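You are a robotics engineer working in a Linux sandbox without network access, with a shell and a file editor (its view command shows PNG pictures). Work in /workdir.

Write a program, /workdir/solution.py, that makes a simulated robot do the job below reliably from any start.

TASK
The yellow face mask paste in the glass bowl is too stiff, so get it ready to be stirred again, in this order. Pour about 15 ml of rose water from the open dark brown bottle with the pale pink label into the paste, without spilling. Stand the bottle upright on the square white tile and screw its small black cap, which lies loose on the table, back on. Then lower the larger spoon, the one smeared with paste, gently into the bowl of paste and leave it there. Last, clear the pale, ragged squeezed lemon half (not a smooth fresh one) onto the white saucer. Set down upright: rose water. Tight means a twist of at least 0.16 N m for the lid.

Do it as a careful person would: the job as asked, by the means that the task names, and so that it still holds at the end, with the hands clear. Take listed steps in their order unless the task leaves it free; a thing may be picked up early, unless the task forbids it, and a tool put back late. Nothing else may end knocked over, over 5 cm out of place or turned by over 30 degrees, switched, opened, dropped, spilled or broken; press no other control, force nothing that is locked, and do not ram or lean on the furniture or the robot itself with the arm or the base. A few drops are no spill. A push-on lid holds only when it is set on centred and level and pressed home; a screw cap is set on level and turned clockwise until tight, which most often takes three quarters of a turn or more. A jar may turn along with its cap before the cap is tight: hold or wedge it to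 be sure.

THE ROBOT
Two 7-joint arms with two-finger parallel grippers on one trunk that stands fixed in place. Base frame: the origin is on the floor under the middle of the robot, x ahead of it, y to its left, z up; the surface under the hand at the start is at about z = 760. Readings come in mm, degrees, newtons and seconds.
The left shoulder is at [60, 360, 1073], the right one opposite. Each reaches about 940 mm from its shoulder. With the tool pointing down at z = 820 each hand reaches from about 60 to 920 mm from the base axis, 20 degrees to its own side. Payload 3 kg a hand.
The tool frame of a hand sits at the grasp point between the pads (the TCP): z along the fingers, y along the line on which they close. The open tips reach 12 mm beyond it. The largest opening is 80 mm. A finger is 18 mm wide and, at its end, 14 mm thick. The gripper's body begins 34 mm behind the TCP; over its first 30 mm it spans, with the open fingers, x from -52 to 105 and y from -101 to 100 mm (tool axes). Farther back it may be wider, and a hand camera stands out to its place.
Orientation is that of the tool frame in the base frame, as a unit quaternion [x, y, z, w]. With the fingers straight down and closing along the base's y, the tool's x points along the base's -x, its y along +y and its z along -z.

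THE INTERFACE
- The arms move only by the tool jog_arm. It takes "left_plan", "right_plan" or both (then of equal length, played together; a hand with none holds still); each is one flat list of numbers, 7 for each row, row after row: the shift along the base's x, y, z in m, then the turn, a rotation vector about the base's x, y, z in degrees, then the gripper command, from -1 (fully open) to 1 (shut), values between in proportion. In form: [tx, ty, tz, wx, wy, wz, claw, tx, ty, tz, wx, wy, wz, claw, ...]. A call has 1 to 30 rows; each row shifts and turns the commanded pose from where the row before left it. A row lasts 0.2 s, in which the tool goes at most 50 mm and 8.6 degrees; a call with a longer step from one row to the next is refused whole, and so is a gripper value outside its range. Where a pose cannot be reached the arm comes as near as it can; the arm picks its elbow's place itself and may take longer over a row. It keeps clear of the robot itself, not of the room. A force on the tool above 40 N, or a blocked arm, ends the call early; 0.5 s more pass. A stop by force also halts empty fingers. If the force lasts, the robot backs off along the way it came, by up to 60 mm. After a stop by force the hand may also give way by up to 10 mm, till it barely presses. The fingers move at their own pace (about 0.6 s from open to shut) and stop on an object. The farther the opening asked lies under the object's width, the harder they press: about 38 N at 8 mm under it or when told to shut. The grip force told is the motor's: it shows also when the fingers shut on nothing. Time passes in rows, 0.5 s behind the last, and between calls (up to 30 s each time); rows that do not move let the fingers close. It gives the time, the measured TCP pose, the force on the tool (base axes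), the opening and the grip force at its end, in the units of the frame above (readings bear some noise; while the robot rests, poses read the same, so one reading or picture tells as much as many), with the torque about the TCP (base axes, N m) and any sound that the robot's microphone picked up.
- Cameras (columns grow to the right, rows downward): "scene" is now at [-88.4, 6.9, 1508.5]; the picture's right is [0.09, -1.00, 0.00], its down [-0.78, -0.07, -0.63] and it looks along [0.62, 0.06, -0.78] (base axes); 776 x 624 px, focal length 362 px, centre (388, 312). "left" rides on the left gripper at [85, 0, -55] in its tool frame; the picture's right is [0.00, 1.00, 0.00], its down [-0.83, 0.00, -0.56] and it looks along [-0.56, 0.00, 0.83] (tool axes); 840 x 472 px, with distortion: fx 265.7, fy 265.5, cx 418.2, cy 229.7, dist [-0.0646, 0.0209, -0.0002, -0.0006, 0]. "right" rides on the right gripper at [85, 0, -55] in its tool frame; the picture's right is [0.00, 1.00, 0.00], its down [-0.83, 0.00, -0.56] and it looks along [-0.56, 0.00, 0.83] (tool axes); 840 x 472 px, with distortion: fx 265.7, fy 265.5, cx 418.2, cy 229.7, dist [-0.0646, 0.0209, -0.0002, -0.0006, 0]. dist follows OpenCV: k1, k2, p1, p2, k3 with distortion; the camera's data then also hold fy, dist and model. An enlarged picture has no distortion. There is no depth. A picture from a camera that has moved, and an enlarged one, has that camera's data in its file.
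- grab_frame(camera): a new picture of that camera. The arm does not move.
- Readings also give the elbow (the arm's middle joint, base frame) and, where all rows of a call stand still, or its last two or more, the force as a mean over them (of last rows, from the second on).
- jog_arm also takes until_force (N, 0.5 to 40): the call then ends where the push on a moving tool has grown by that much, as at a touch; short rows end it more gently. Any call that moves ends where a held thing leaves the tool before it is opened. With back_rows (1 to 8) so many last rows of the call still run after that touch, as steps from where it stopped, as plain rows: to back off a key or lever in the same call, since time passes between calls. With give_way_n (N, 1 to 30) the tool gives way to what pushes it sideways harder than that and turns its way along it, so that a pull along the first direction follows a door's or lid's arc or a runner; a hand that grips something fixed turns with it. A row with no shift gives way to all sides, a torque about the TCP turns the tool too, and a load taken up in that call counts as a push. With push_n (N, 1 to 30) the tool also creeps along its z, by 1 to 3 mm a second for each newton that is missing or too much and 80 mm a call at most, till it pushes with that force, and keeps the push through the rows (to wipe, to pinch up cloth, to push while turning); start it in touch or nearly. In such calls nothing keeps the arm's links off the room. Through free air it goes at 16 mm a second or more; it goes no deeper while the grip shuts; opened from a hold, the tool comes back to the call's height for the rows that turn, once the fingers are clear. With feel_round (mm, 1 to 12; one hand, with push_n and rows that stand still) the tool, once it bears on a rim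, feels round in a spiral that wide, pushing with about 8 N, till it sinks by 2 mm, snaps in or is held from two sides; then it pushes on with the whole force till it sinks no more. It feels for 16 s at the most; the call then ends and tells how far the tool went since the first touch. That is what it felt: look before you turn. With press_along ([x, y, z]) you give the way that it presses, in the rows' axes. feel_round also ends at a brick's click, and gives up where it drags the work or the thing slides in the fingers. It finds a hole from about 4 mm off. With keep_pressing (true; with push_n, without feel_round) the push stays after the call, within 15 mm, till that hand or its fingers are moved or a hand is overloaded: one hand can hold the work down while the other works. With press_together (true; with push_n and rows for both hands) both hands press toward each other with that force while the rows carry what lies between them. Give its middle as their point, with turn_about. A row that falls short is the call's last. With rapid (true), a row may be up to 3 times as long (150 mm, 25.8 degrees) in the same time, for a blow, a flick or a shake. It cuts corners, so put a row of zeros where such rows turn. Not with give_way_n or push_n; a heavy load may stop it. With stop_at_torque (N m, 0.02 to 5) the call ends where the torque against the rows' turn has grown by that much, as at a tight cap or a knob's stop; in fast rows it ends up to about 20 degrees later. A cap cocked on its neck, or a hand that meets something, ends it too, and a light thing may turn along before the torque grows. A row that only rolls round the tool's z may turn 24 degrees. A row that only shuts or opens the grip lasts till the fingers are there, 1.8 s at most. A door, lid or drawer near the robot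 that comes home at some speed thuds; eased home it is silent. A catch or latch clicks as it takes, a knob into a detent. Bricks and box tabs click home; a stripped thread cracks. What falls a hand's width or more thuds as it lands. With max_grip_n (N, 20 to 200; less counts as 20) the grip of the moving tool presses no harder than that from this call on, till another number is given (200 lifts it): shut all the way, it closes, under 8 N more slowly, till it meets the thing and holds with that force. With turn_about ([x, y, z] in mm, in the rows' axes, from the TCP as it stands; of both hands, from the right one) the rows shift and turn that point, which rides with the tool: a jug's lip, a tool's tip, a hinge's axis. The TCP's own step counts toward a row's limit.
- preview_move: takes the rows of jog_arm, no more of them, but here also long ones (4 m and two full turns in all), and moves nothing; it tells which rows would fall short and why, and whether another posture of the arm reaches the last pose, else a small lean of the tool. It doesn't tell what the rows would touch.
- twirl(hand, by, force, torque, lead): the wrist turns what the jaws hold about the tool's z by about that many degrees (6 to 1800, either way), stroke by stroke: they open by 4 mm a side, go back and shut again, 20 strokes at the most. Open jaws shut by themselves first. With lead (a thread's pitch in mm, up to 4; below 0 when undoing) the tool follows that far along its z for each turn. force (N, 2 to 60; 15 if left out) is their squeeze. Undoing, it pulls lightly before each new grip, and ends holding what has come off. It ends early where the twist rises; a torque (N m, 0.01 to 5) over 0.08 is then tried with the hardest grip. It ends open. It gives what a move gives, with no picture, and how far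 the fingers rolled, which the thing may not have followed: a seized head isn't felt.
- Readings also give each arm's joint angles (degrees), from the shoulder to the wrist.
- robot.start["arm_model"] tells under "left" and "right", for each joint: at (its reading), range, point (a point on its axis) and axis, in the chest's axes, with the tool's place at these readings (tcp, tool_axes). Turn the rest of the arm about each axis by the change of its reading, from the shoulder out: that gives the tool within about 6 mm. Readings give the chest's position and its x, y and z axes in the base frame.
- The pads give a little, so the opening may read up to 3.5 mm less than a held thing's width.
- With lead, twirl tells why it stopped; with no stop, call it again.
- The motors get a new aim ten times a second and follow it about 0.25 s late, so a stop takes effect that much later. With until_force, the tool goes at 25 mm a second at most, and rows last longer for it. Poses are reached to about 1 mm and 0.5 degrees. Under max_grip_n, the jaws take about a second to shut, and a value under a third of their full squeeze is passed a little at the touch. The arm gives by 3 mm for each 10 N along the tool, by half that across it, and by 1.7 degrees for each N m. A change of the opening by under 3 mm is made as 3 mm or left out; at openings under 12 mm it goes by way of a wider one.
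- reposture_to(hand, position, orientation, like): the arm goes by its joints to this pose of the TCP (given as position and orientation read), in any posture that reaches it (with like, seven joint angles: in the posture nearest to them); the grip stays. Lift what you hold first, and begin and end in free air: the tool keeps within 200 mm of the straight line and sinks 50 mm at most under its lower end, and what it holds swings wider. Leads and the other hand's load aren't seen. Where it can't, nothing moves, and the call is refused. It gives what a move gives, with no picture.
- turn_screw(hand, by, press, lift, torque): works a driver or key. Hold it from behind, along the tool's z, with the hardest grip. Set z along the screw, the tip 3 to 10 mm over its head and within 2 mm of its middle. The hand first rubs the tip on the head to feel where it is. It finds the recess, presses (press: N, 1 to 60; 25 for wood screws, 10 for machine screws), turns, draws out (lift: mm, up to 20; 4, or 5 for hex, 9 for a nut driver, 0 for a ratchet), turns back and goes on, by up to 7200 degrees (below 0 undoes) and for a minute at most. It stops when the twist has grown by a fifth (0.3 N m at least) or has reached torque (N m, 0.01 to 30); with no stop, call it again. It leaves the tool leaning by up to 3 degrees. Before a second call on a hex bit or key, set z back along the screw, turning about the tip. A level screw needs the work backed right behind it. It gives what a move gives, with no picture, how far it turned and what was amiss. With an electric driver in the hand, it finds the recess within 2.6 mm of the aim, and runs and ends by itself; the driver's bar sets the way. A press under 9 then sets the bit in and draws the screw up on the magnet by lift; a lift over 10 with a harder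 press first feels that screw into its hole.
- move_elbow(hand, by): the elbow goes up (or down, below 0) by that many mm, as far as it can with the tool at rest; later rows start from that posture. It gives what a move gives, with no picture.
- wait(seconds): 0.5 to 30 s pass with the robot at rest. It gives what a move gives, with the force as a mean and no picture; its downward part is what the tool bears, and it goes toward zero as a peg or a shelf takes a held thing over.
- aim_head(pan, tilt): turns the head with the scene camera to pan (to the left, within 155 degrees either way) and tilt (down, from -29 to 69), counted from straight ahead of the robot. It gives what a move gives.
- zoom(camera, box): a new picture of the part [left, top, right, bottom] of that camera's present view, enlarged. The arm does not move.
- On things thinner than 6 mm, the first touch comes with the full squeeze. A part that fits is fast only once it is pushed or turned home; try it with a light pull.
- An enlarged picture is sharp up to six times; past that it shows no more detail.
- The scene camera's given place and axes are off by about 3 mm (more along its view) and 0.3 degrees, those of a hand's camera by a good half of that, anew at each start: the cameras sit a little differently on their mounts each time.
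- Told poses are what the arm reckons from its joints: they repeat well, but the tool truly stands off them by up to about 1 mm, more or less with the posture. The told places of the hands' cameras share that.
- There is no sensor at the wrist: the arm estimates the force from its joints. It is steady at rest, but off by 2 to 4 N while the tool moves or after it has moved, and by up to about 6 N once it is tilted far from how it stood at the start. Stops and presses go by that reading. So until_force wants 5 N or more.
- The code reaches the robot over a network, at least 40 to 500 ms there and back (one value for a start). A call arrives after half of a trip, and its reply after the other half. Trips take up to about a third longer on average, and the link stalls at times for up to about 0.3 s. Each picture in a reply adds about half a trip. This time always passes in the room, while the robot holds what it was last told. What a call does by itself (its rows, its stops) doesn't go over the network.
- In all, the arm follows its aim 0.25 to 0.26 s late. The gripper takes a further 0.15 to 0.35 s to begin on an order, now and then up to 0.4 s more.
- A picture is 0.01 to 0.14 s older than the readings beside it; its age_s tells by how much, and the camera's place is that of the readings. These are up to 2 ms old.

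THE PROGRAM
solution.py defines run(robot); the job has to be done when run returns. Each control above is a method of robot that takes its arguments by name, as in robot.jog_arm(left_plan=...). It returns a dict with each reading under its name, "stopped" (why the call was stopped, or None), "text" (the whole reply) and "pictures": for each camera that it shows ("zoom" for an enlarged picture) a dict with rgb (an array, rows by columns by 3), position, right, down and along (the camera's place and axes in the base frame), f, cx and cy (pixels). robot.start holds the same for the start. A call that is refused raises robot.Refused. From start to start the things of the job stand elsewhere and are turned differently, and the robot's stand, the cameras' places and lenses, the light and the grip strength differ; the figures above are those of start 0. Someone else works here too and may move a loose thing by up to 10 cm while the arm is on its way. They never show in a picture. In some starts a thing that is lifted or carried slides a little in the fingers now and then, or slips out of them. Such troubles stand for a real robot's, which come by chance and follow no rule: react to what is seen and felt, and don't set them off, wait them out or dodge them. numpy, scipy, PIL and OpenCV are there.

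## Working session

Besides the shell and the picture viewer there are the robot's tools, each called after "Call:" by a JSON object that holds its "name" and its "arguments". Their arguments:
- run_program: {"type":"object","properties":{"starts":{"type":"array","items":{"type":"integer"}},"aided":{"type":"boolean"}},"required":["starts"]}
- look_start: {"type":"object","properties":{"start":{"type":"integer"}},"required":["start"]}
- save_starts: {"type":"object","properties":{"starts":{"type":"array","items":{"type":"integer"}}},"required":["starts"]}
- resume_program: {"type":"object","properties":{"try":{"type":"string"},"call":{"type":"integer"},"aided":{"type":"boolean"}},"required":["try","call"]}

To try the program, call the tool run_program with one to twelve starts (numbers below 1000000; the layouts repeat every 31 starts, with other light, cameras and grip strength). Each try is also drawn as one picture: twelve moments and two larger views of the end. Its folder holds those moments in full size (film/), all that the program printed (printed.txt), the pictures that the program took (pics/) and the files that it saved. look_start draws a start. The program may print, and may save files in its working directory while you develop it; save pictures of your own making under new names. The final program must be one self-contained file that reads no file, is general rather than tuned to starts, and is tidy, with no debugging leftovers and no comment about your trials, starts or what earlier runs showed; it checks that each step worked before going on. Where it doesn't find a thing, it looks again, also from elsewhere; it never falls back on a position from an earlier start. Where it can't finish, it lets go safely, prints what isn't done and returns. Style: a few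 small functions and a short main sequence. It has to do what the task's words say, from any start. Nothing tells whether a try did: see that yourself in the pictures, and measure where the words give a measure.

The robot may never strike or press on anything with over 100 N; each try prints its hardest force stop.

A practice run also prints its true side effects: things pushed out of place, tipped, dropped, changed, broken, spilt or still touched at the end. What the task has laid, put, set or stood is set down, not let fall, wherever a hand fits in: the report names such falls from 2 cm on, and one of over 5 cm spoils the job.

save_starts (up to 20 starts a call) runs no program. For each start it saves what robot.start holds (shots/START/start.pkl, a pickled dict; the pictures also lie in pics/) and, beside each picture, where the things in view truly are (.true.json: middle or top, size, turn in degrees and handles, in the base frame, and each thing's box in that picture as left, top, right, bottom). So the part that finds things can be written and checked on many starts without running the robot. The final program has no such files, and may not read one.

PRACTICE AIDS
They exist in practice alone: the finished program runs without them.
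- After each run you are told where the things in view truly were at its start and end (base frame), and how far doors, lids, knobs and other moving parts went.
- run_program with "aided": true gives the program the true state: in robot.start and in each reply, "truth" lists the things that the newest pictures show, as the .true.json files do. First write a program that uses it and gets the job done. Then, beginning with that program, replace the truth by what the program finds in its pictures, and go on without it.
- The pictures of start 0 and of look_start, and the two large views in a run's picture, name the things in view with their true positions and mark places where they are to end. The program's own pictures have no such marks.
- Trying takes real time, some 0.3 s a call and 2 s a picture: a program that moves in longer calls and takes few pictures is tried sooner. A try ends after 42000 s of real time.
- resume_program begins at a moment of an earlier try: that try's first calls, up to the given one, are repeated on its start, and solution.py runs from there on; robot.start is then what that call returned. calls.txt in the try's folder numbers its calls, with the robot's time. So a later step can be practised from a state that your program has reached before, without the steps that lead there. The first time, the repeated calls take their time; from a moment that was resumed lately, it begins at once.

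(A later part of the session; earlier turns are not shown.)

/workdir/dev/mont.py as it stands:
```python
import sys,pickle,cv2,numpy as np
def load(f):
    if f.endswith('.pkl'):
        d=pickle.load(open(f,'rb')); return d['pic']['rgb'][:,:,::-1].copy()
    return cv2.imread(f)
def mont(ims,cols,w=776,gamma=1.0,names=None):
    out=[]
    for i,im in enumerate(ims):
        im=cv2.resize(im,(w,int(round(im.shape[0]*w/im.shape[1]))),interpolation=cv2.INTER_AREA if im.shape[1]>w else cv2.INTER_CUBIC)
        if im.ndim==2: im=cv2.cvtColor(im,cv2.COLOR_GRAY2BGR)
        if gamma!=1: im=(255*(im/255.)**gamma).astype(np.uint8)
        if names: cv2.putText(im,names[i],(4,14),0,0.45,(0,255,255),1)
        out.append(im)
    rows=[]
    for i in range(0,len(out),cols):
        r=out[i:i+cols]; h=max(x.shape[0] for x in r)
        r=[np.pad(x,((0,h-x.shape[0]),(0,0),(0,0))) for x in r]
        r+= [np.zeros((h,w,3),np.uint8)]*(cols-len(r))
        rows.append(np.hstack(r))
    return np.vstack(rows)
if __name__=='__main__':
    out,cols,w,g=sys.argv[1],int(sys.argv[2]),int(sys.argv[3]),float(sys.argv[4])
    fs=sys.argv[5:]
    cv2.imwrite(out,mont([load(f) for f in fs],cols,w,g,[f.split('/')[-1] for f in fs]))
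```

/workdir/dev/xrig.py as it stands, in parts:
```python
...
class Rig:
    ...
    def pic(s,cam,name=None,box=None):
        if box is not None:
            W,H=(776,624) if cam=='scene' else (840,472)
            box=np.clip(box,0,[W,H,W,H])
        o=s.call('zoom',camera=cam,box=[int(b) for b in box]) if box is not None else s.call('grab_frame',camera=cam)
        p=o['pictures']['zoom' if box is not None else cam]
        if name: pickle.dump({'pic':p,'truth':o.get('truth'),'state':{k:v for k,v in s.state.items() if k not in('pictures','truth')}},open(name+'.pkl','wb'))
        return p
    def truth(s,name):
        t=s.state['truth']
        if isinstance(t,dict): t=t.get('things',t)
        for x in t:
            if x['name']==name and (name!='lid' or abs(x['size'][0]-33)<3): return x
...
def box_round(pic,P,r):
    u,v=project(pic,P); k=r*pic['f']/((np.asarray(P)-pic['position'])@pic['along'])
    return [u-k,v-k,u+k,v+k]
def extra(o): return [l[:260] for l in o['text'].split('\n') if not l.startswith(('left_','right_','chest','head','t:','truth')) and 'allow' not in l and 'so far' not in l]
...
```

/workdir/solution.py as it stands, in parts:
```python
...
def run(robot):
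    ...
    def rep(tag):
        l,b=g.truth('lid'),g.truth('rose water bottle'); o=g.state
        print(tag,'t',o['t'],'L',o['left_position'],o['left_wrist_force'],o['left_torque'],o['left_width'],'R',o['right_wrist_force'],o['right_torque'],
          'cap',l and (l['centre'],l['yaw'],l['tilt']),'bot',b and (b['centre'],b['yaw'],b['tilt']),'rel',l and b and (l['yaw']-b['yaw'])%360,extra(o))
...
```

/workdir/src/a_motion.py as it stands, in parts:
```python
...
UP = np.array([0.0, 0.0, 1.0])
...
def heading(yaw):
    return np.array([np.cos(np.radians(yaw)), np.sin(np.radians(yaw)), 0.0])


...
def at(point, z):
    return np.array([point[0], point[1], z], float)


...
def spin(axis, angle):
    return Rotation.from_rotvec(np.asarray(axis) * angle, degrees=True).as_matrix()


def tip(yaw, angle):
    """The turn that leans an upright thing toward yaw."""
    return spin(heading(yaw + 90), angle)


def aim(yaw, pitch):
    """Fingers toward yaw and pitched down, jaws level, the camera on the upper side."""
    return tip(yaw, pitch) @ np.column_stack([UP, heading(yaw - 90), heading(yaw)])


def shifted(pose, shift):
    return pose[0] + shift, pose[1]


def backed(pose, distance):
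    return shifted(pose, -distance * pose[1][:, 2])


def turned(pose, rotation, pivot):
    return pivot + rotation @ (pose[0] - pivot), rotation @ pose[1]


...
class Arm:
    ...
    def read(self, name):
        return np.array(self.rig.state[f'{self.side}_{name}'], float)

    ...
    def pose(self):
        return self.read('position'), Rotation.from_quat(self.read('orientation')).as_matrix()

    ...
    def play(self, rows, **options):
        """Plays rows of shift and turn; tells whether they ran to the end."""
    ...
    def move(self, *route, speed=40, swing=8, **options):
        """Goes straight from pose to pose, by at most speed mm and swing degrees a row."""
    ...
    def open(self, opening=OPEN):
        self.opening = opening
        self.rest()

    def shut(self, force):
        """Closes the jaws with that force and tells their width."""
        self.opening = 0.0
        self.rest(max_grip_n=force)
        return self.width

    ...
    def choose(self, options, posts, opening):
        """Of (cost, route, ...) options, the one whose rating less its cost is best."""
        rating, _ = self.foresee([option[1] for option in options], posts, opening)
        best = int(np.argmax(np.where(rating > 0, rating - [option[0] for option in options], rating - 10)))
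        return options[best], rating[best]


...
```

View /workdir/m1.png

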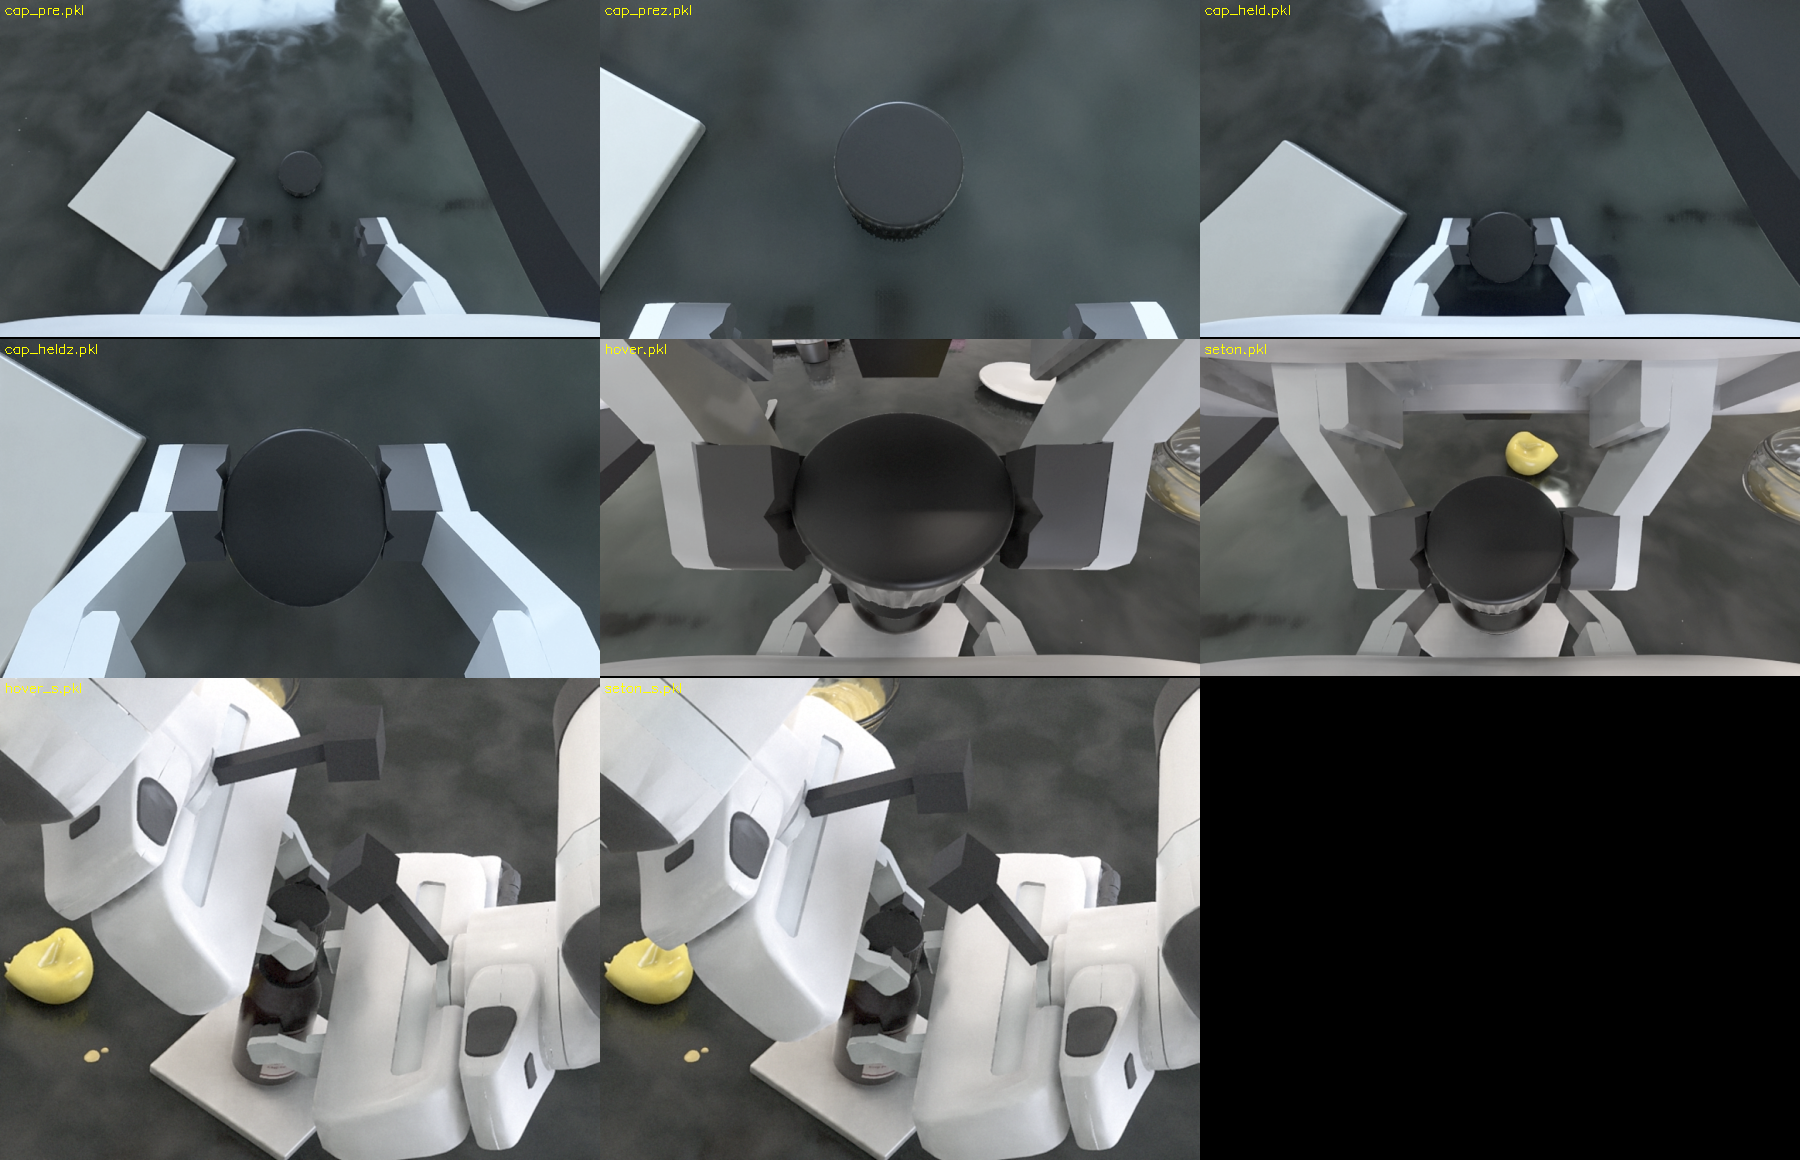

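```bash
cd /workdir; cat > dev/x2.py <<'E'
def run(robot):
    g=Rig(robot); L,R=g.left,g.right
    def rep(tag):
        l,b=g.truth('lid'),g.truth('rose water bottle'); o=g.state
        print(tag,'t',o['t'],'L',o['left_position'],o['left_wrist_force'],o['left_torque'][2],o['left_width'],'R',o['right_wrist_force'],o['right_torque'][2],
          'cap',l and (l['centre'],l['yaw'],l['tilt']),'bot',b and (b['centre'],b['yaw'],b['tilt']),'rel',l and b and (l['yaw']-b['yaw'])%360,[e for e in extra(o) if 'cx' not in e])
    A=at(L.pose[0],871)
    L.opening=44
    R.shut(40)
    for k in range(9):
        L.move((A-0.55*k*UP*(k<6)-3.3*UP*(k>=6),aim(-100+22,28)))
        L.shut(30); rep(f'grip{k}')
        L.play([(-0.05*UP,-4.4*UP)]*10+[(0*UP,0*UP)]*3); rep('   turned')
        L.open(44); rep('   open')
    p=g.pic('scene'); g.pic('scene','end_s',box_round(p,A,130)); g.pic('right','end_r'); g.pic('left','end_l')
E
cat src/a_motion.py dev/xrig.py dev/x2.py > solution.py
```

```text
(no output)
```

Call:
{"name": "resume_program", "arguments": {"try": "runs/014_start2", "call": 46, "aided": true}}

```text
start 2: the program ran to its end; ended at 148 s after 41 calls; force stops 0; side effects: rose water is still touched; picture: runs/015_start2/film.png
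truly, at the start (base frame, mm): rose water bottle middle [569.0, -248.0, 811.0], turned 38.0 degrees; glass mixing bowl middle [816.0, -71.0, 784.0], turned 4.0 degrees; white test tile middle [512.0, -106.0, 763.0], turned 52.0 degrees; dessert spoon middle [371.0, 127.0, 767.0], turned -82.0 degrees; squeezed lemon half middle [568.0, 25.0, 775.0]; saucer middle [776.0, 176.0, 770.0], turned -129.0 degrees; empty glass bowl middle [575.0, 375.0, 784.0], turned 90.0 degrees; lid middle [390.0, -90.0, 770.0], turned 90.0 degrees; dial middle [415.0, 385.0, 808.0], turned to 0.0 degrees (shut 0.0, open 355.0); lid middle [305.0, -555.0, 841.0], turned 110.0 degrees; teaspoon middle [435.0, -535.0, 767.0], turned 98.0 degrees; kitchen timer middle [415.0, 385.0, 777.0], turned 70.0 degrees; lid middle [565.0, 500.0, 842.0], turned 90.0 degrees
truly, at the end (base frame, mm): rose water bottle middle [512.0, -103.0, 819.0], turned 3.0 degrees; glass mixing bowl middle [816.0, -71.0, 784.0], turned 4.0 degrees; white test tile middle [512.0, -106.0, 763.0], turned 52.0 degrees; dessert spoon middle [371.0, 127.0, 767.0], turned -82.0 degrees; squeezed lemon half middle [568.0, 25.0, 775.0]; saucer middle [776.0, 176.0, 770.0], turned -129.0 degrees; lid middle [512.0, -104.0, 864.0], turned 153.0 degrees; fresh lemon half middle [735.0, -455.0, 774.0]; teaspoon middle [435.0, -535.0, 767.0], turned 98.0 degrees
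truly, parts that move: dial turns from 0 (shut) to 355 (open) degrees: 0 at the start, 0 to 0 on the way, 0 at the end
 32.4 R [3.6, -0.3, -3.1] 0.16 cap ([512.0, -105.0, 864.0], -133.0, 1) bot ([512.0, -105.0, 819.0], 29.0, 1) rel 198.0 []
   open t 110.1 L [512.5, -105.6, 867.4] [-0.8, 0.5, -2.4] 0.1 44.1 R [2.6, -0.8, -1.9] 0.19 cap ([512.0, -105.0, 864.0], -133.0, 1) bot ([512.0, -105.0, 819.0], 29.0, 1) rel 198.0 []
grip5 t 114.5 L [512.4, -105.1, 867.8] [0.7, -1.0, -2.3] 0.22 32.0 R [2.9, -1.1, -1.8] 0.18 cap ([512.0, -105.0, 864.0], -133.0, 1) bot ([512.0, -105.0, 819.0], 29.0, 1) rel 198.0 []
   turned t 117.9 L [512.6, -104.9, 867.2] [-2.8, 2.0, 0.7] 0.37 32.0 R [1.9, 0.3, -1.6] -0.22 cap ([512.0, -105.0, 864.0], -177.0, 1) bot ([512.0, -105.0, 819.0], 29.0, 1) rel 154.0 []
   open t 119.2 L [512.4, -105.1, 866.3] [-2.0, 2.4, -2.4] 0.16 43.7 R [1.9, 0.0, -1.6] 0.04 cap ([512.0, -105.0, 864.0], -176.0, 1) bot ([512.0, -105.0, 819.0], 29.0, 1) rel 155.0 []
grip6 t 123.2 L [512.7, -104.2, 868.0] [-0.5, -0.5, -2.8] 0.08 31.6 R [3.4, -0.9, -2.0] 0.04 cap ([512.0, -105.0, 864.0], -176.0, 1) bot ([512.0, -105.0, 819.0], 29.0, 1) rel 155.0 []
   turned t 126.6 L [512.8, -104.6, 867.7] [0.1, 2.1, 2.2] 0.6 32.0 R [1.7, 0.6, -0.6] -0.4 cap ([513.0, -104.0, 864.0], 155.0, 0) bot ([513.0, -103.0, 819.0], 5.0, 0) rel 150.0 []
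   open t 127.9 L [513.1, -103.8, 866.7] [-1.1, -0.4, -2.1] 0.05 44.1 R [2.4, -0.4, -0.4] 0.14 cap ([513.0, -104.0, 864.0], 156.0, 1) bot ([513.0, -103.0, 819.0], 6.0, 1) rel 150.0 []
grip7 t 131.8 L [513.1, -105.3, 868.6] [2.9, 1.5, -2.4] 0.14 32.0 R [1.5, -0.2, -0.2] 0.26 cap ([512.0, -104.0, 864.0], 156.0, 1) bot ([512.0, -103.0, 819.0], 6.0, 1) rel 150.0 []
   turned t 135.3 L [512.2, -105.7, 868.1] [0.6, 1.9, -1.5] 0.65 32.4 R [0.6, -0.8, -0.2] -0.33 cap ([512.0, -104.0, 864.0], 154.0, 2) bot ([513.0, -103.0, 819.0], 4.0, 1) rel 150.0 []
   open t 136.8 L [512.3, -104.9, 866.8] [-1.1, 2.1, -3.7] 0.25 44.1 R [3.2, -0.7, -1.9] 0.27 cap ([513.0, -105.0, 864.0], 155.0, 2) bot ([513.0, -103.0, 819.0], 4.0, 2) rel 151.0 []
grip8 t 140.8 L [513.3, -105.5, 868.3] [1.3, -0.8, -3.2] 0.21 32.0 R [2.5, 0.3, -3.1] 0.2 cap ([513.0, -104.0, 864.0], 155.0, 2) bot ([513.0, -103.0, 819.0], 4.0, 2) rel 151.0 []
   turned t 144.2 L [512.2, -106.1, 867.6] [-1.2, 1.5, 2.5] 0.58 32.4 R [4.2, 0.6, -1.0] -0.24 cap ([512.0, -104.0, 864.0], 152.0, 2) bot ([513.0, -103.0, 819.0], 2.0, 2) rel 150.0 []
   open t 145.7 L [513.0, -105.4, 866.9] [0.1, 1.9, -1.4] 0.01 44.5 R [1.4, 0.6, -0.8] 0.12 cap ([512.0, -104.0, 864.0], 153.0, 2) bot ([512.0, -103.0, 819.0], 3.0, 2) rel 150.0 []
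```

```bash
cd /workdir; cut -c1-260 runs/015_start2/printed.txt | head -18
```

```text
grip0 t 68.3 L [512.8, -104.1, 867.9] [0.9, -1.1, -3.0] -0.12 32.0 R [4.6, 0.5, -2.3] 0.23 cap ([512.0, -104.0, 867.0], 88.0, 1) bot ([512.0, -105.0, 819.0], 29.0, 1) rel 59.0 []
   turned t 71.8 L [513.0, -104.1, 867.2] [0.3, 1.5, -3.9] 0.14 32.0 R [1.8, 0.8, -0.8] 0.27 cap ([512.0, -105.0, 866.0], 43.0, 1) bot ([512.0, -105.0, 819.0], 29.0, 1) rel 14.0 []
   open t 73.0 L [512.9, -104.3, 866.9] [-1.3, 1.8, -4.4] 0.27 44.1 R [3.3, 0.4, -1.3] 0.16 cap ([512.0, -104.0, 866.0], 43.0, 1) bot ([512.0, -105.0, 819.0], 29.0, 1) rel 14.0 []
grip1 t 76.9 L [512.8, -105.2, 870.3] [1.3, -0.5, -2.5] 0.29 32.0 R [2.5, 0.3, -2.1] 0.11 cap ([512.0, -104.0, 866.0], 43.0, 1) bot ([512.0, -105.0, 819.0], 29.0, 1) rel 14.0 []
   turned t 80.3 L [512.8, -105.2, 869.8] [-0.4, 2.2, -2.6] 0.18 32.0 R [4.2, 0.8, -2.2] 0.13 cap ([512.0, -105.0, 866.0], -1.0, 1) bot ([512.0, -105.0, 819.0], 29.0, 1) rel 330.0 []
   open t 82.0 L [512.9, -105.2, 869.8] [0.2, 2.2, -3.3] 0.17 44.1 R [3.5, 0.5, -2.2] 0.13 cap ([512.0, -104.0, 866.0], -1.0, 1) bot ([512.0, -105.0, 819.0], 29.0, 1) rel 330.0 []
grip2 t 85.9 L [513.0, -104.9, 870.0] [-1.7, 1.6, -0.9] 0.31 32.0 R [4.7, 0.7, -3.2] 0.17 cap ([512.0, -105.0, 866.0], -1.0, 1) bot ([512.0, -105.0, 819.0], 29.0, 1) rel 330.0 []
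   turned t 89.6 L [513.0, -104.2, 869.4] [1.1, -0.4, 1.5] 0.02 32.0 R [2.8, 2.6, -2.2] 0.03 cap ([512.0, -104.0, 865.0], -45.0, 1) bot ([512.0, -105.0, 819.0], 29.0, 1) rel 286.0 []
   open t 91.7 L [512.9, -104.0, 869.3] [1.4, 0.4, -2.6] 0.01 43.7 R [3.0, 1.4, -1.9] 0.02 cap ([512.0, -105.0, 865.0], -45.0, 1) bot ([512.0, -105.0, 819.0], 29.0, 1) rel 286.0 []
grip3 t 95.7 L [512.6, -104.5, 869.0] [1.4, -0.6, -4.1] -0.03 32.0 R [2.2, 1.2, -2.4] 0.05 cap ([512.0, -104.0, 865.0], -45.0, 1) bot ([512.0, -105.0, 819.0], 29.0, 1) rel 286.0 []
   turned t 99.1 L [512.8, -104.4, 868.3] [2.1, 1.5, 4.2] -0.08 32.0 R [0.4, 1.4, -3.4] 0.11 cap ([512.0, -104.0, 865.0], -89.0, 1) bot ([512.0, -105.0, 819.0], 29.0, 1) rel 242.0 []
   open t 101.4 L [512.8, -104.2, 868.1] [0.4, 1.8, -0.1] 0.02 43.7 R [1.3, 0.4, -3.5] 0.03 cap ([512.0, -104.0, 865.0], -89.0, 1) bot ([512.0, -105.0, 819.0], 29.0, 1) rel 242.0 []
grip4 t 105.4 L [512.9, -105.7, 868.0] [-0.4, -0.5, -3.5] 0.24 32.4 R [1.9, 0.3, -1.5] 0.13 cap ([512.0, -104.0, 865.0], -89.0, 1) bot ([512.0, -105.0, 819.0], 29.0, 1) rel 242.0 []
   turned t 108.9 L [512.5, -105.7, 867.4] [-0.6, 1.5, -2.1] -0.09 32.4 R [3.6, -0.3, -3.1] 0.16 cap ([512.0, -105.0, 864.0], -133.0, 1) bot ([512.0, -105.0, 819.0], 29.0, 1) rel 198.0 []
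   open t 110.1 L [512.5, -105.6, 867.4] [-0.8, 0.5, -2.4] 0.1 44.1 R [2.6, -0.8, -1.9] 0.19 cap ([512.0, -105.0, 864.0], -133.0, 1) bot ([512.0, -105.0, 819.0], 29.0, 1) rel 198.0 []
grip5 t 114.5 L [512.4, -105.1, 867.8] [0.7, -1.0, -2.3] 0.22 32.0 R [2.9, -1.1, -1.8] 0.18 cap ([512.0, -105.0, 864.0], -133.0, 1) bot ([512.0, -105.0, 819.0], 29.0, 1) rel 198.0 []
   turned t 117.9 L [512.6, -104.9, 867.2] [-2.8, 2.0, 0.7] 0.37 32.0 R [1.9, 0.3, -1.6] -0.22 cap ([512.0, -105.0, 864.0], -177.0, 1) bot ([512.0, -105.0, 819.0], 29.0, 1) rel 154.0 []
   open t 119.2 L [512.4, -105.1, 866.3] [-2.0, 2.4, -2.4] 0.16 43.7 R [1.9, 0.0, -1.6] 0.04 cap ([512.0, -105.0, 864.0], -176.0, 1) bot ([512.0, -105.0, 819.0], 29.0, 1) rel 155.0 []
```

```bash
cd /workdir; tail -2 runs/015_start2/calls.txt; cat > dev/x3.py <<'E'
def run(robot):
    g=Rig(robot); L,R=g.left,g.right
    def rep(tag,a,n):
        t=g.truth(n); o=g.state
        print(tag,'t',o['t'],a.pose[0],a.read('wrist_force'),a.width,t and {k:v for k,v in t.items() if k not in('box','name')},[e for e in extra(o) if 'cx' not in e])
    L.open(60); b=shifted(L.pose,-70*heading(-122)+10*UP); L.move(b,shifted(b,100*UP),L.home)
    R.open(70); b=backed(R.pose,70); R.move(b,shifted(b,120*UP),R.home)
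    p=g.pic('scene','both_home'); rep('home',R,'rose water bottle')
    S=np.array([371,127,767.]); yaw=-82; Bw=np.array([816,-71,808.])
    V=(at(S,800)-110*heading(yaw+90),aim(yaw+90,25)@spin(UP,180))
    V=(at(S,850)+150*heading(yaw+90),aim(yaw+90+180,25)@spin(UP,180))
    L.move(shifted(V,100*UP),V); q=g.pic('left'); g.pic('left','spoon_side',box_round(q,S,100))
    G=(at(S-35*heading(yaw),774),aim(yaw,65))
    L.open(45)
    L.move(shifted(V,100*UP),backed(G,120)); q=g.pic('left','spoon_top');  g.pic('left','spoon_topz',box_round(q,S,100))
    L.move(shifted(G,25*UP)); L.move(G,speed=5,until_force=6); L.shut(30); g.pic('left','spoon_held'); rep('grip',L,'dessert spoon')
    L.move(shifted(L.pose,100*UP),speed=20); g.pic('left','spoon_lifted'); rep('lifted',L,'dessert spoon')
    a=-40
    tipp=S+88*heading(yaw)
    rot=tip(a,22)@spin(UP,a-yaw)
    P=turned(G,rot,tipp); P=shifted(P,at(Bw,775)+28*heading(a)-tipp)
    L.move(shifted(P,80*UP),speed=30); g.pic('left','spoon_over'); rep('over',L,'dessert spoon')
    L.move(shifted(P,20*UP),speed=15)
    for k in range(8):
        ok=L.move(shifted(L.pose,-4*UP),speed=2,until_force=5); q=g.pic('left'); rep('down',L,'dessert spoon'); print('      bowl',g.truth('glass mixing bowl'))
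        if not ok: break
    g.pic('left','spoon_down'); g.pic('scene','spoon_down_s',box_round(p,Bw,110))
    L.open(30); g.pic('left','spoon_free'); rep('open',L,'dessert spoon')
    L.move(shifted(L.pose,80*UP),speed=15); robot.wait(seconds=3); g.pic('left','spoon_left'); rep('left',L,'dessert spoon')
    L.move(L.home); g.pic('scene','spoon_end_s',box_round(p,Bw,110)); rep('end',L,'dessert spoon')
E
cat src/a_motion.py dev/xrig.py dev/x3.py > solution.py
```

```text
86 147.1 s grab_frame
87 147.6 s grab_frame
```

Call:
{"name": "resume_program", "arguments": {"try": "runs/015_start2", "call": 83, "aided": true}}

```text
start 2: the program ran to its end; ended at 215 s after 46 calls; force stops 0; side effects: spoon was dropped, not set down; dessert spoon was let fall 8 cm into its place; picture: runs/016_start2/film.png
truly, at the start (base frame, mm): rose water bottle middle [569.0, -248.0, 811.0], turned 38.0 degrees; glass mixing bowl middle [816.0, -71.0, 784.0], turned 4.0 degrees; white test tile middle [512.0, -106.0, 763.0], turned 52.0 degrees; dessert spoon middle [371.0, 127.0, 767.0], turned -82.0 degrees; squeezed lemon half middle [568.0, 25.0, 775.0]; saucer middle [776.0, 176.0, 770.0], turned -129.0 degrees; empty glass bowl middle [575.0, 375.0, 784.0], turned 90.0 degrees; lid middle [390.0, -90.0, 770.0], turned 90.0 degrees; dial middle [415.0, 385.0, 808.0], turned to 0.0 degrees (shut 0.0, open 355.0); lid middle [305.0, -555.0, 841.0], turned 110.0 degrees; teaspoon middle [435.0, -535.0, 767.0], turned 98.0 degrees; kitchen timer middle [415.0, 385.0, 777.0], turned 70.0 degrees; lid middle [565.0, 500.0, 842.0], turned 90.0 degrees
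truly, at the end (base frame, mm): rose water bottle middle [513.0, -101.0, 818.0], turned 2.0 degrees; glass mixing bowl middle [816.0, -71.0, 784.0], turned 4.0 degrees; white test tile middle [512.0, -106.0, 763.0], turned 52.0 degrees; dessert spoon middle [668.0, 12.0, 767.0], turned -52.0 degrees; squeezed lemon half middle [568.0, 25.0, 775.0]; saucer middle [776.0, 176.0, 770.0], turned -129.0 degrees; lid middle [305.0, -555.0, 841.0], turned 110.0 degrees; dial middle [415.0, 385.0, 808.0], turned to 0.0 degrees (shut 0.0, open 355.0); lid middle [565.0, 500.0, 842.0], turned 90.0 degrees; kitchen timer middle [415.0, 385.0, 777.0], turned 70.0 degrees; cornflour tub middle [305.0, -555.0, 801.0], turned 110.0 degrees; kitchen scale middle [365.0, 535.0, 769.0], turned 90.0 degrees; teaspoon middle [435.0, -535.0, 767.0], turned 98.0 degrees; lid middle [310.0, -675.0, 852.0], turned 125.0 degrees; small glass jar middle [565.0, 500.0, 803.0], turned 90.0 degrees; lid middle [425.0, -685.0, 829.0], turned 130.0 degrees
truly, parts that move: dial turns from 0 (shut) to 355 (open) degrees: 0 at the start, 0 to 0 on the way, 0 at the end
9 [655.4  26.  882.9] [ 1.2 -0.3 -1.2] 9.4 {'centre': [675.0, 2.0, 864.0], 'size': [176.0, 35.0, 14.0], 'yaw': -51.0, 'tilt': 17, 'foot_top_z': [832.0, 897.0], 'handles': [[661.0, 20.0, 872.0]]} ['taken']
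      bowl {'name': 'glass mixing bowl', 'centre': [816.0, -71.0, 784.0], 'size': [114.0, 112.0, 48.0], 'yaw': 4.0, 'tilt': 0, 'foot_top_z': [760.0, 808.0]}
down t 194.8 [655.1  27.  879.3] [ 0.  -0.2 -2.7] 9.4 {'centre': [675.0, 3.0, 861.0], 'size': [176.0, 35.0, 14.0], 'yaw': -51.0, 'tilt': 17, 'foot_top_z': [828.0, 893.0], 'handles': [[661.0, 21.0, 869.0]]} ['taken']
      bowl {'name': 'glass mixing bowl', 'centre': [816.0, -71.0, 784.0], 'size': [114.0, 112.0, 48.0], 'yaw': 4.0, 'tilt': 0, 'foot_top_z': [760.0, 808.0]}
down t 196.8 [655.3  26.6 875. ] [ 0.2 -0.5 -1.6] 9.4 {'centre': [675.0, 3.0, 856.0], 'size': [176.0, 35.0, 14.0], 'yaw': -51.0, 'tilt': 17, 'foot_top_z': [824.0, 889.0], 'handles': [[661.0, 21.0, 864.0]]} ['taken']
      bowl {'name': 'glass mixing bowl', 'centre': [816.0, -71.0, 784.0], 'size': [114.0, 112.0, 48.0], 'yaw': 4.0, 'tilt': 0, 'foot_top_z': [760.0, 808.0]}
down t 198.8 [655.2  26.8 871.6] [ 0.9 -0.8 -1.6] 9.4 {'centre': [675.0, 3.0, 853.0], 'size': [176.0, 35.0, 14.0], 'yaw': -51.0, 'tilt': 17, 'foot_top_z': [820.0, 885.0], 'handles': [[661.0, 21.0, 861.0]]} ['taken']
      bowl {'name': 'glass mixing bowl', 'centre': [816.0, -71.0, 784.0], 'size': [114.0, 112.0, 48.0], 'yaw': 4.0, 'tilt': 0, 'foot_top_z': [760.0, 808.0]}
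down t 200.8 [655.   26.3 867.1] [ 1.2  0.7 -2. ] 9.4 {'centre': [675.0, 3.0, 848.0], 'size': [176.0, 35.0, 14.0], 'yaw': -51.0, 'tilt': 17, 'foot_top_z': [816.0, 881.0], 'handles': [[661.0, 21.0, 857.0]]} ['taken']
      bowl {'name': 'glass mixing bowl', 'centre': [816.0, -71.0, 784.0], 'size': [114.0, 112.0, 48.0], 'yaw': 4.0, 'tilt': 0, 'foot_top_z': [760.0, 808.0]}
open t 203.6 [655.   26.4 867.3] [ 1.3  0.7 -1.7] 30.4 {'centre': [668.0, 12.0, 767.0], 'size': [176.0, 35.0, 14.0], 'yaw': -52.0, 'tilt': 4, 'foot_top_z': [758.0, 776.0], 'handles': [[653.0, 31.0, 768.0]]} ['taken']
left t 205.8 [654.9  25.8 911.8] [ 2.3  1.5 -2.3] 30.4 {'centre': [668.0, 12.0, 767.0], 'size': [176.0, 35.0, 14.0], 'yaw': -52.0, 'tilt': 4, 'foot_top_z': [758.0, 776.0], 'handles': [[653.0, 31.0, 768.0]]} ['taken']
end t 213.8 [ 399.9  440.3 1120.4] [ 1.2 -2.  -0.4] 30.4 {'centre': [668.0, 12.0, 767.0], 'size': [176.0, 35.0, 14.0], 'yaw': -52.0, 'tilt': 4, 'foot_top_z': [758.0, 776.0], 'handles': [[653.0, 31.0, 768.0]]} []
```

```bash
cd /workdir; d=runs/016_start2; cut -c1-420 $d/printed.txt | head -8; cat $d/calls.txt | sed -n 84,112p | tr '\n' ';'; python3 -c "
import pickle
for n in ['spoon_lifted','spoon_over','spoon_down']:
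    s=pickle.load(open('$d/'+n+'.pkl','rb'))['state'];print(n,s['left_joint angles'],s['left_position'])"; python3 dev/mont.py m1.png 3 600 0.8 $d/both_home.pkl $d/spoon_side.pkl $d/spoon_top.pkl $d/spoon_topz.pkl $d/spoon_held.pkl $d/spoon_lifted.pkl $d/spoon_over.pkl
```

```text
home t 159.1 [ 400.3 -439.1 1120.1] [0.  0.7 0.2] 69.8 {'centre': [513.0, -101.0, 818.0], 'size': [43.0, 43.0, 103.0], 'yaw': 2.0, 'tilt': 0, 'foot_top_z': [767.0, 870.0]} ['taken']
   stopped: stopped in row 5 (left hand): the force on the tool changed by as much as was asked; the commanded pose now lies on the row's line, as far along as the tool got
grip t 177.4 [365.8 161.  775.2] [-0.8  0.2  0.4] 9.4 {'centre': [371.0, 127.0, 767.0], 'size': [176.0, 35.0, 14.0], 'yaw': -82.0, 'tilt': 0, 'foot_top_z': [760.0, 774.0], 'handles': [[367.0, 151.0, 768.0]]} ['taken']
lifted t 180.0 [365.4 161.4 875.6] [ 0.1 -0.2 -1.5] 9.4 {'centre': [371.0, 127.0, 867.0], 'size': [176.0, 35.0, 14.0], 'yaw': -82.0, 'tilt': 0, 'foot_top_z': [860.0, 874.0], 'handles': [[367.0, 151.0, 868.0]]} ['taken']
over t 183.9 [655.1  28.1 899.5] [ 1.9  1.  -1.1] 9.4 {'centre': [675.0, 4.0, 881.0], 'size': [176.0, 35.0, 14.0], 'yaw': -51.0, 'tilt': 17, 'foot_top_z': [848.0, 913.0], 'handles': [[660.0, 22.0, 889.0]]} ['taken']
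down t 186.9 [654.9  26.  895.4] [ 1.8  1.2 -0.6] 9.4 {'centre': [675.0, 2.0, 877.0], 'size': [176.0, 35.0, 14.0], 'yaw': -51.0, 'tilt': 17, 'foot_top_z': [844.0, 909.0], 'handles': [[660.0, 20.0, 885.0]]} ['taken']
      bowl {'name': 'glass mixing bowl', 'centre': [816.0, -71.0, 784.0], 'size': [114.0, 112.0, 48.0], 'yaw': 4.0, 'tilt': 0, 'foot_top_z': [760.0, 808.0]}
down t 188.9 [655.3  26.  891.3] [-0.6  0.3 -1.1] 9.4 {'centre': [675.0, 2.0, 872.0], 'size': [176.0, 35.0, 14.0], 'yaw': -51.0, 'tilt': 17, 'foot_top_z': [840.0, 905.0], 'handles': [[661.0, 20.0, 880.0]]} ['taken']
84 147.2 s jog_arm;85 151.8 s jog_arm;86 153.3 s jog_arm;87 159.1 s jog_arm;88 159.5 s grab_frame;89 165.4 s jog_arm;90 165.7 s grab_frame;91 166.2 s zoom;92 167.9 s jog_arm;93 168.9 s jog_arm;94 169.4 s grab_frame;95 170.0 s zoom;96 173.6 s jog_arm;97 175.8 s jog_arm;98 177.4 s jog_arm;99 177.8 s grab_frame;100 180.0 s jog_arm;101 180.4 s grab_frame;102 183.9 s jog_arm;103 184.2 s grab_frame;104 185.5 s jog_arm;105 186.9 s jog_arm;106 187.3 s grab_frame;107 188.9 s jog_arm;108 189.2 s grab_frame;109 190.9 s jog_arm;110 191.2 s grab_frame;111 192.9 s jog_arm;112 193.2 s grab_frame;spoon_lifted [-47.6, -78.6, 87.4, 164.0, 107.2, 90.2, 64.9] [365.4, 161.4, 875.6]
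spoon_over [-93.6, -82.5, 92.3, 96.8, 90.9, 84.2, 118.7] [655.1, 28.1, 899.5]
spoon_down [-94.1, -81.6, 96.9, 96.6, 90.6, 79.6, 118.4] [655.0, 26.3, 867.1]
```

View /workdir/m1.png

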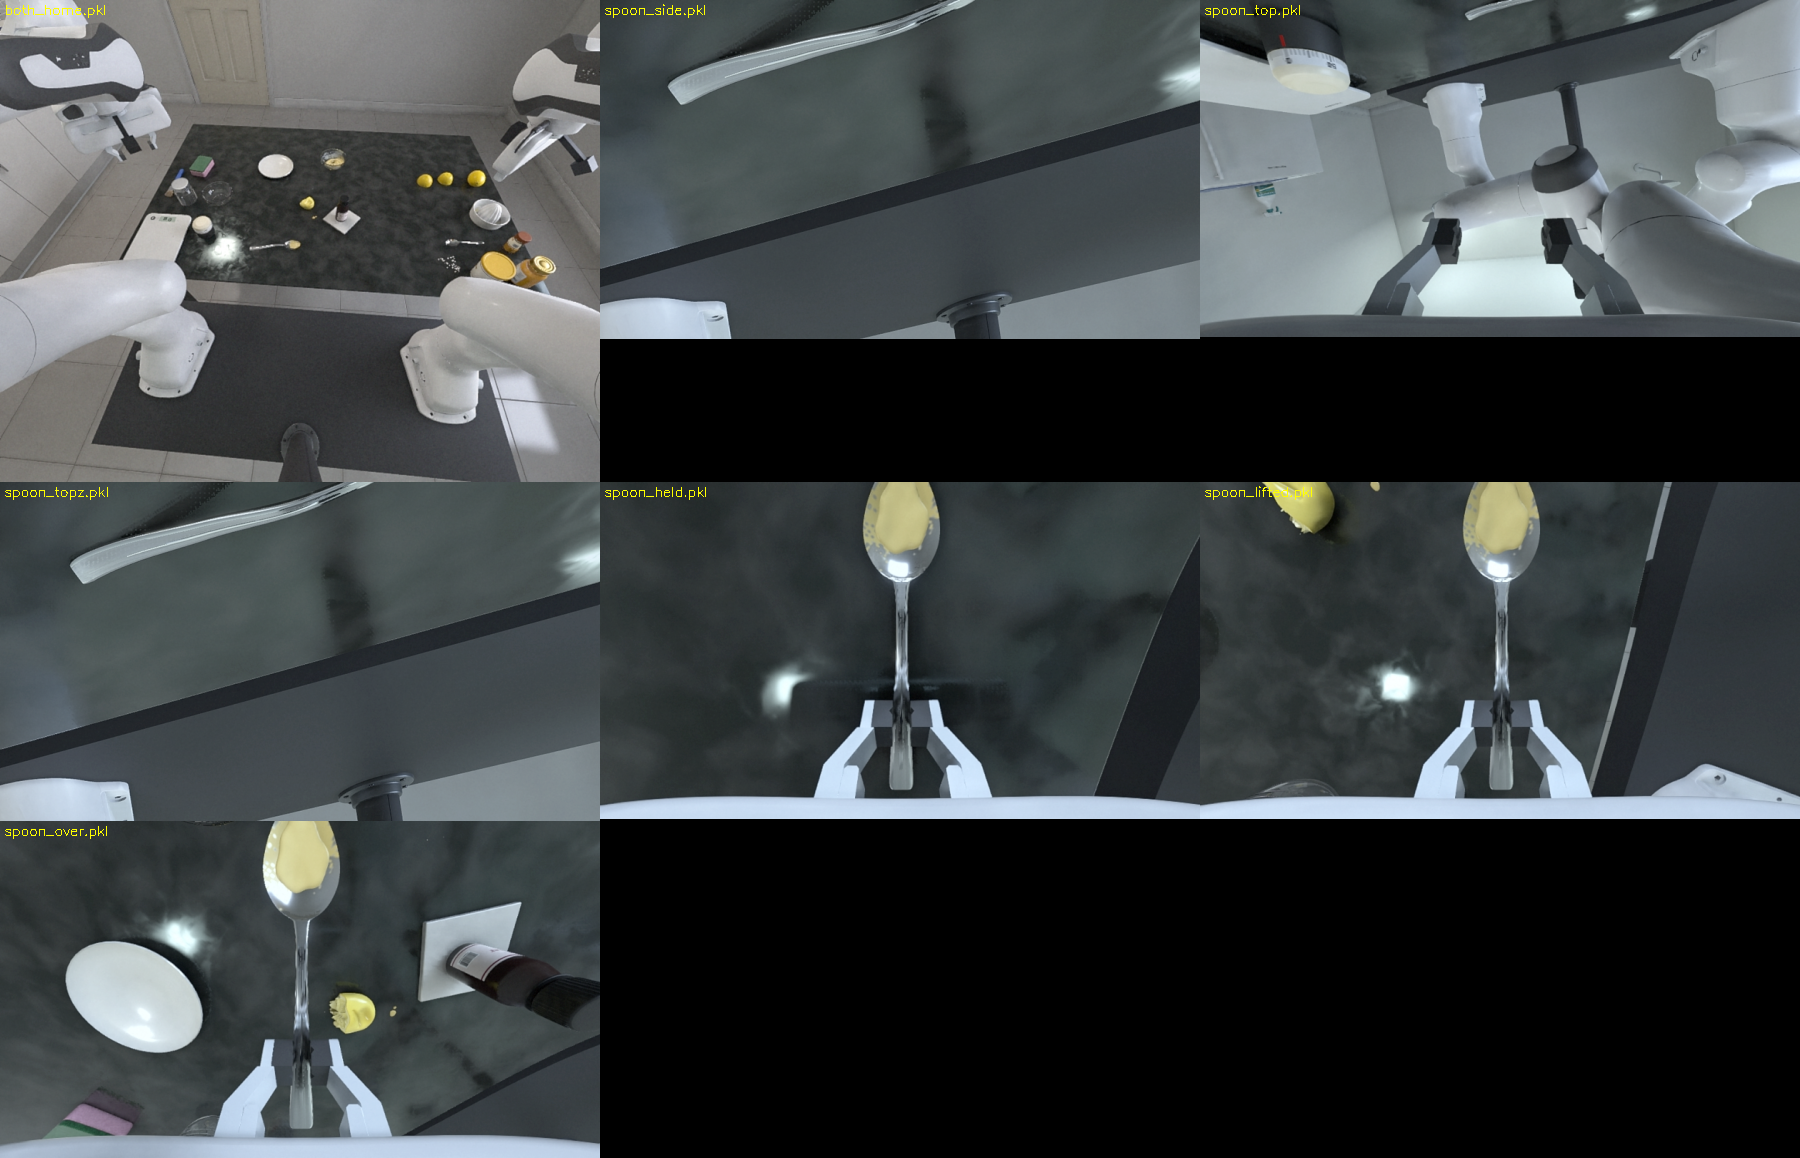

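```bash
cd /workdir; cat > dev/x3.py <<'E'
def run(robot):
    g=Rig(robot); L,R=g.left,g.right
    def rep(tag,a,n):
        t=g.truth(n); o=g.state
        print(tag,'t',o['t'],a.pose[0],a.read('wrist_force'),a.width,t and [t.get(k) for k in ('centre','yaw','tilt','foot_top_z')],[e[:100] for e in extra(o) if 'cx' not in e and e!='taken'])
    print(L.read('joint angles'),R.read('joint angles'))
    p=g.pic('scene')
    S=np.array([371,127,767.]); yaw=-82; Bw=np.array([816,-71,808.])
    posts=[(513,-101,22,874),(568,25,30,792),(776,176,75,780),(415,385,31,810)]
    tipp=S+88*heading(yaw); opts=[]
    for lean in (0,20,35):
      for flip in (0,180):
        G=(at(S-35*heading(yaw),775),aim(yaw,90-lean)@spin(UP,flip))
        for a in range(-180,180,30):
            P=turned(G,tip(a,22)@spin(UP,a-yaw),tipp); P=shifted(P,at(Bw,775)+28*heading(a)-tipp)
            opts.append((lean/200,[shifted(G,120*UP),G,shifted(G,130*UP),shifted(P,100*UP),P],(lean,flip,a)))
    (c,route,tag),r=L.choose(opts,posts,30); print(tag,r)
    _,G,up,over,P=route
    L.opening=45
    L.move(route[0]); q=g.pic('left','spoon_top');  g.pic('left','spoon_topz',box_round(q,S,100))
    L.move(shifted(G,15*UP)); L.move(G,speed=5,until_force=6); L.shut(30); rep('grip',L,'dessert spoon')
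    L.move(up,speed=20)
    L.move(over,speed=30); g.pic('left','spoon_over'); rep('over',L,'dessert spoon'); print(L.read('joint angles'))
    assert np.linalg.norm(L.pose[0]-over[0])<5
    L.move(shifted(P,16*UP),speed=15)
    for k in range(8):
        ok=L.move(shifted(L.pose,-4*UP),speed=2,until_force=5); rep('down',L,'dessert spoon'); print('      bowl',g.truth('glass mixing bowl')['centre'],g.truth('glass mixing bowl')['tilt'])
        if not ok: break
    g.pic('left','spoon_down'); g.pic('scene','spoon_down_s',box_round(p,Bw,110))
    L.open(30); g.pic('left','spoon_free'); rep('open',L,'dessert spoon')
    L.move(shifted(L.pose,80*UP),speed=15); robot.wait(seconds=3); g.pic('left','spoon_left'); rep('left',L,'dessert spoon')
    L.move(L.home); g.pic('scene','spoon_end_s',box_round(p,Bw,110)); rep('end',L,'dessert spoon')
E
cat src/a_motion.py dev/xrig.py dev/x3.py > solution.py
```

```text
(no output)
```

Call:
{"name": "resume_program", "arguments": {"try": "runs/016_start2", "call": 87, "aided": true}}

```text
start 2: the program crashed; ended at 176 s after 10 calls; force stops 0; side effects: spoon is still touched; picture: runs/017_start2/film.png
truly, at the start (base frame, mm): rose water bottle middle [569.0, -248.0, 811.0], turned 38.0 degrees; glass mixing bowl middle [816.0, -71.0, 784.0], turned 4.0 degrees; white test tile middle [512.0, -106.0, 763.0], turned 52.0 degrees; dessert spoon middle [371.0, 127.0, 767.0], turned -82.0 degrees; squeezed lemon half middle [568.0, 25.0, 775.0]; saucer middle [776.0, 176.0, 770.0], turned -129.0 degrees; empty glass bowl middle [575.0, 375.0, 784.0], turned 90.0 degrees; lid middle [390.0, -90.0, 770.0], turned 90.0 degrees; dial middle [415.0, 385.0, 808.0], turned to 0.0 degrees (shut 0.0, open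 355.0); lid middle [305.0, -555.0, 841.0], turned 110.0 degrees; teaspoon middle [435.0, -535.0, 767.0], turned 98.0 degrees; kitchen timer middle [415.0, 385.0, 777.0], turned 70.0 degrees; lid middle [565.0, 500.0, 842.0], turned 90.0 degrees
truly, at the end (base frame, mm): rose water bottle middle [513.0, -101.0, 818.0], turned 2.0 degrees; glass mixing bowl middle [816.0, -71.0, 784.0], turned 4.0 degrees; white test tile middle [512.0, -106.0, 763.0], turned 52.0 degrees; dessert spoon middle [808.0, -14.0, 907.0], turned -89.0 degrees; squeezed lemon half middle [568.0, 25.0, 775.0]; saucer middle [776.0, 176.0, 770.0], turned -129.0 degrees; lid middle [305.0, -555.0, 841.0], turned 110.0 degrees; lid middle [513.0, -101.0, 863.0], turned 153.0 degrees; cornflour tub middle [305.0, -555.0, 801.0], turned 110.0 degrees; teaspoon middle [435.0, -535.0, 767.0], turned 98.0 degrees; lid middle [310.0, -675.0, 852.0], turned 125.0 degrees; lid middle [425.0, -685.0, 829.0], turned 130.0 degrees; honey jar middle [310.0, -675.0, 808.0], turned 125.0 degrees; turmeric jar middle [425.0, -685.0, 796.0], turned 130.0 degrees; lemon juicer middle [560.0, -650.0, 797.0], turned 120.0 degrees
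truly, parts that move: dial turns from 0 (shut) to 355 (open) degrees: 0 at the start, 0 to 0 on the way, 0 at the end
[ -9.9 -37.7  -2.8 146.6  -1.6  71.1  28.2] [-14.2 -37.7   0.9 146.6   0.6  71.3 -53.9]
(35, 0, -90) -4.017423310804307
grip t 168.4 [366.1 161.7 775.2] [ 2.6 -0.3  0.5] 9.0 [[371.0, 127.0, 767.0], -81.0, 0, [760.0, 774.0]] []
over t 175.0 [807.6  16.1 927.8] [-1.  -0.5  0.7] 9.0 [[808.0, -14.0, 907.0], -89.0, 21, [868.0, 946.0]] []
[ 22.   72.3  -0.4  25.1  13.1  78.1 109.9]
Traceback (most recent call last):
  File "solution.py", line 271, in run
    assert np.linalg.norm(L.pose[0]-over[0])<5
           ^^^^^^^^^^^^^^^^^^^^^^^^^^^^^^^^^^^
AssertionError
```

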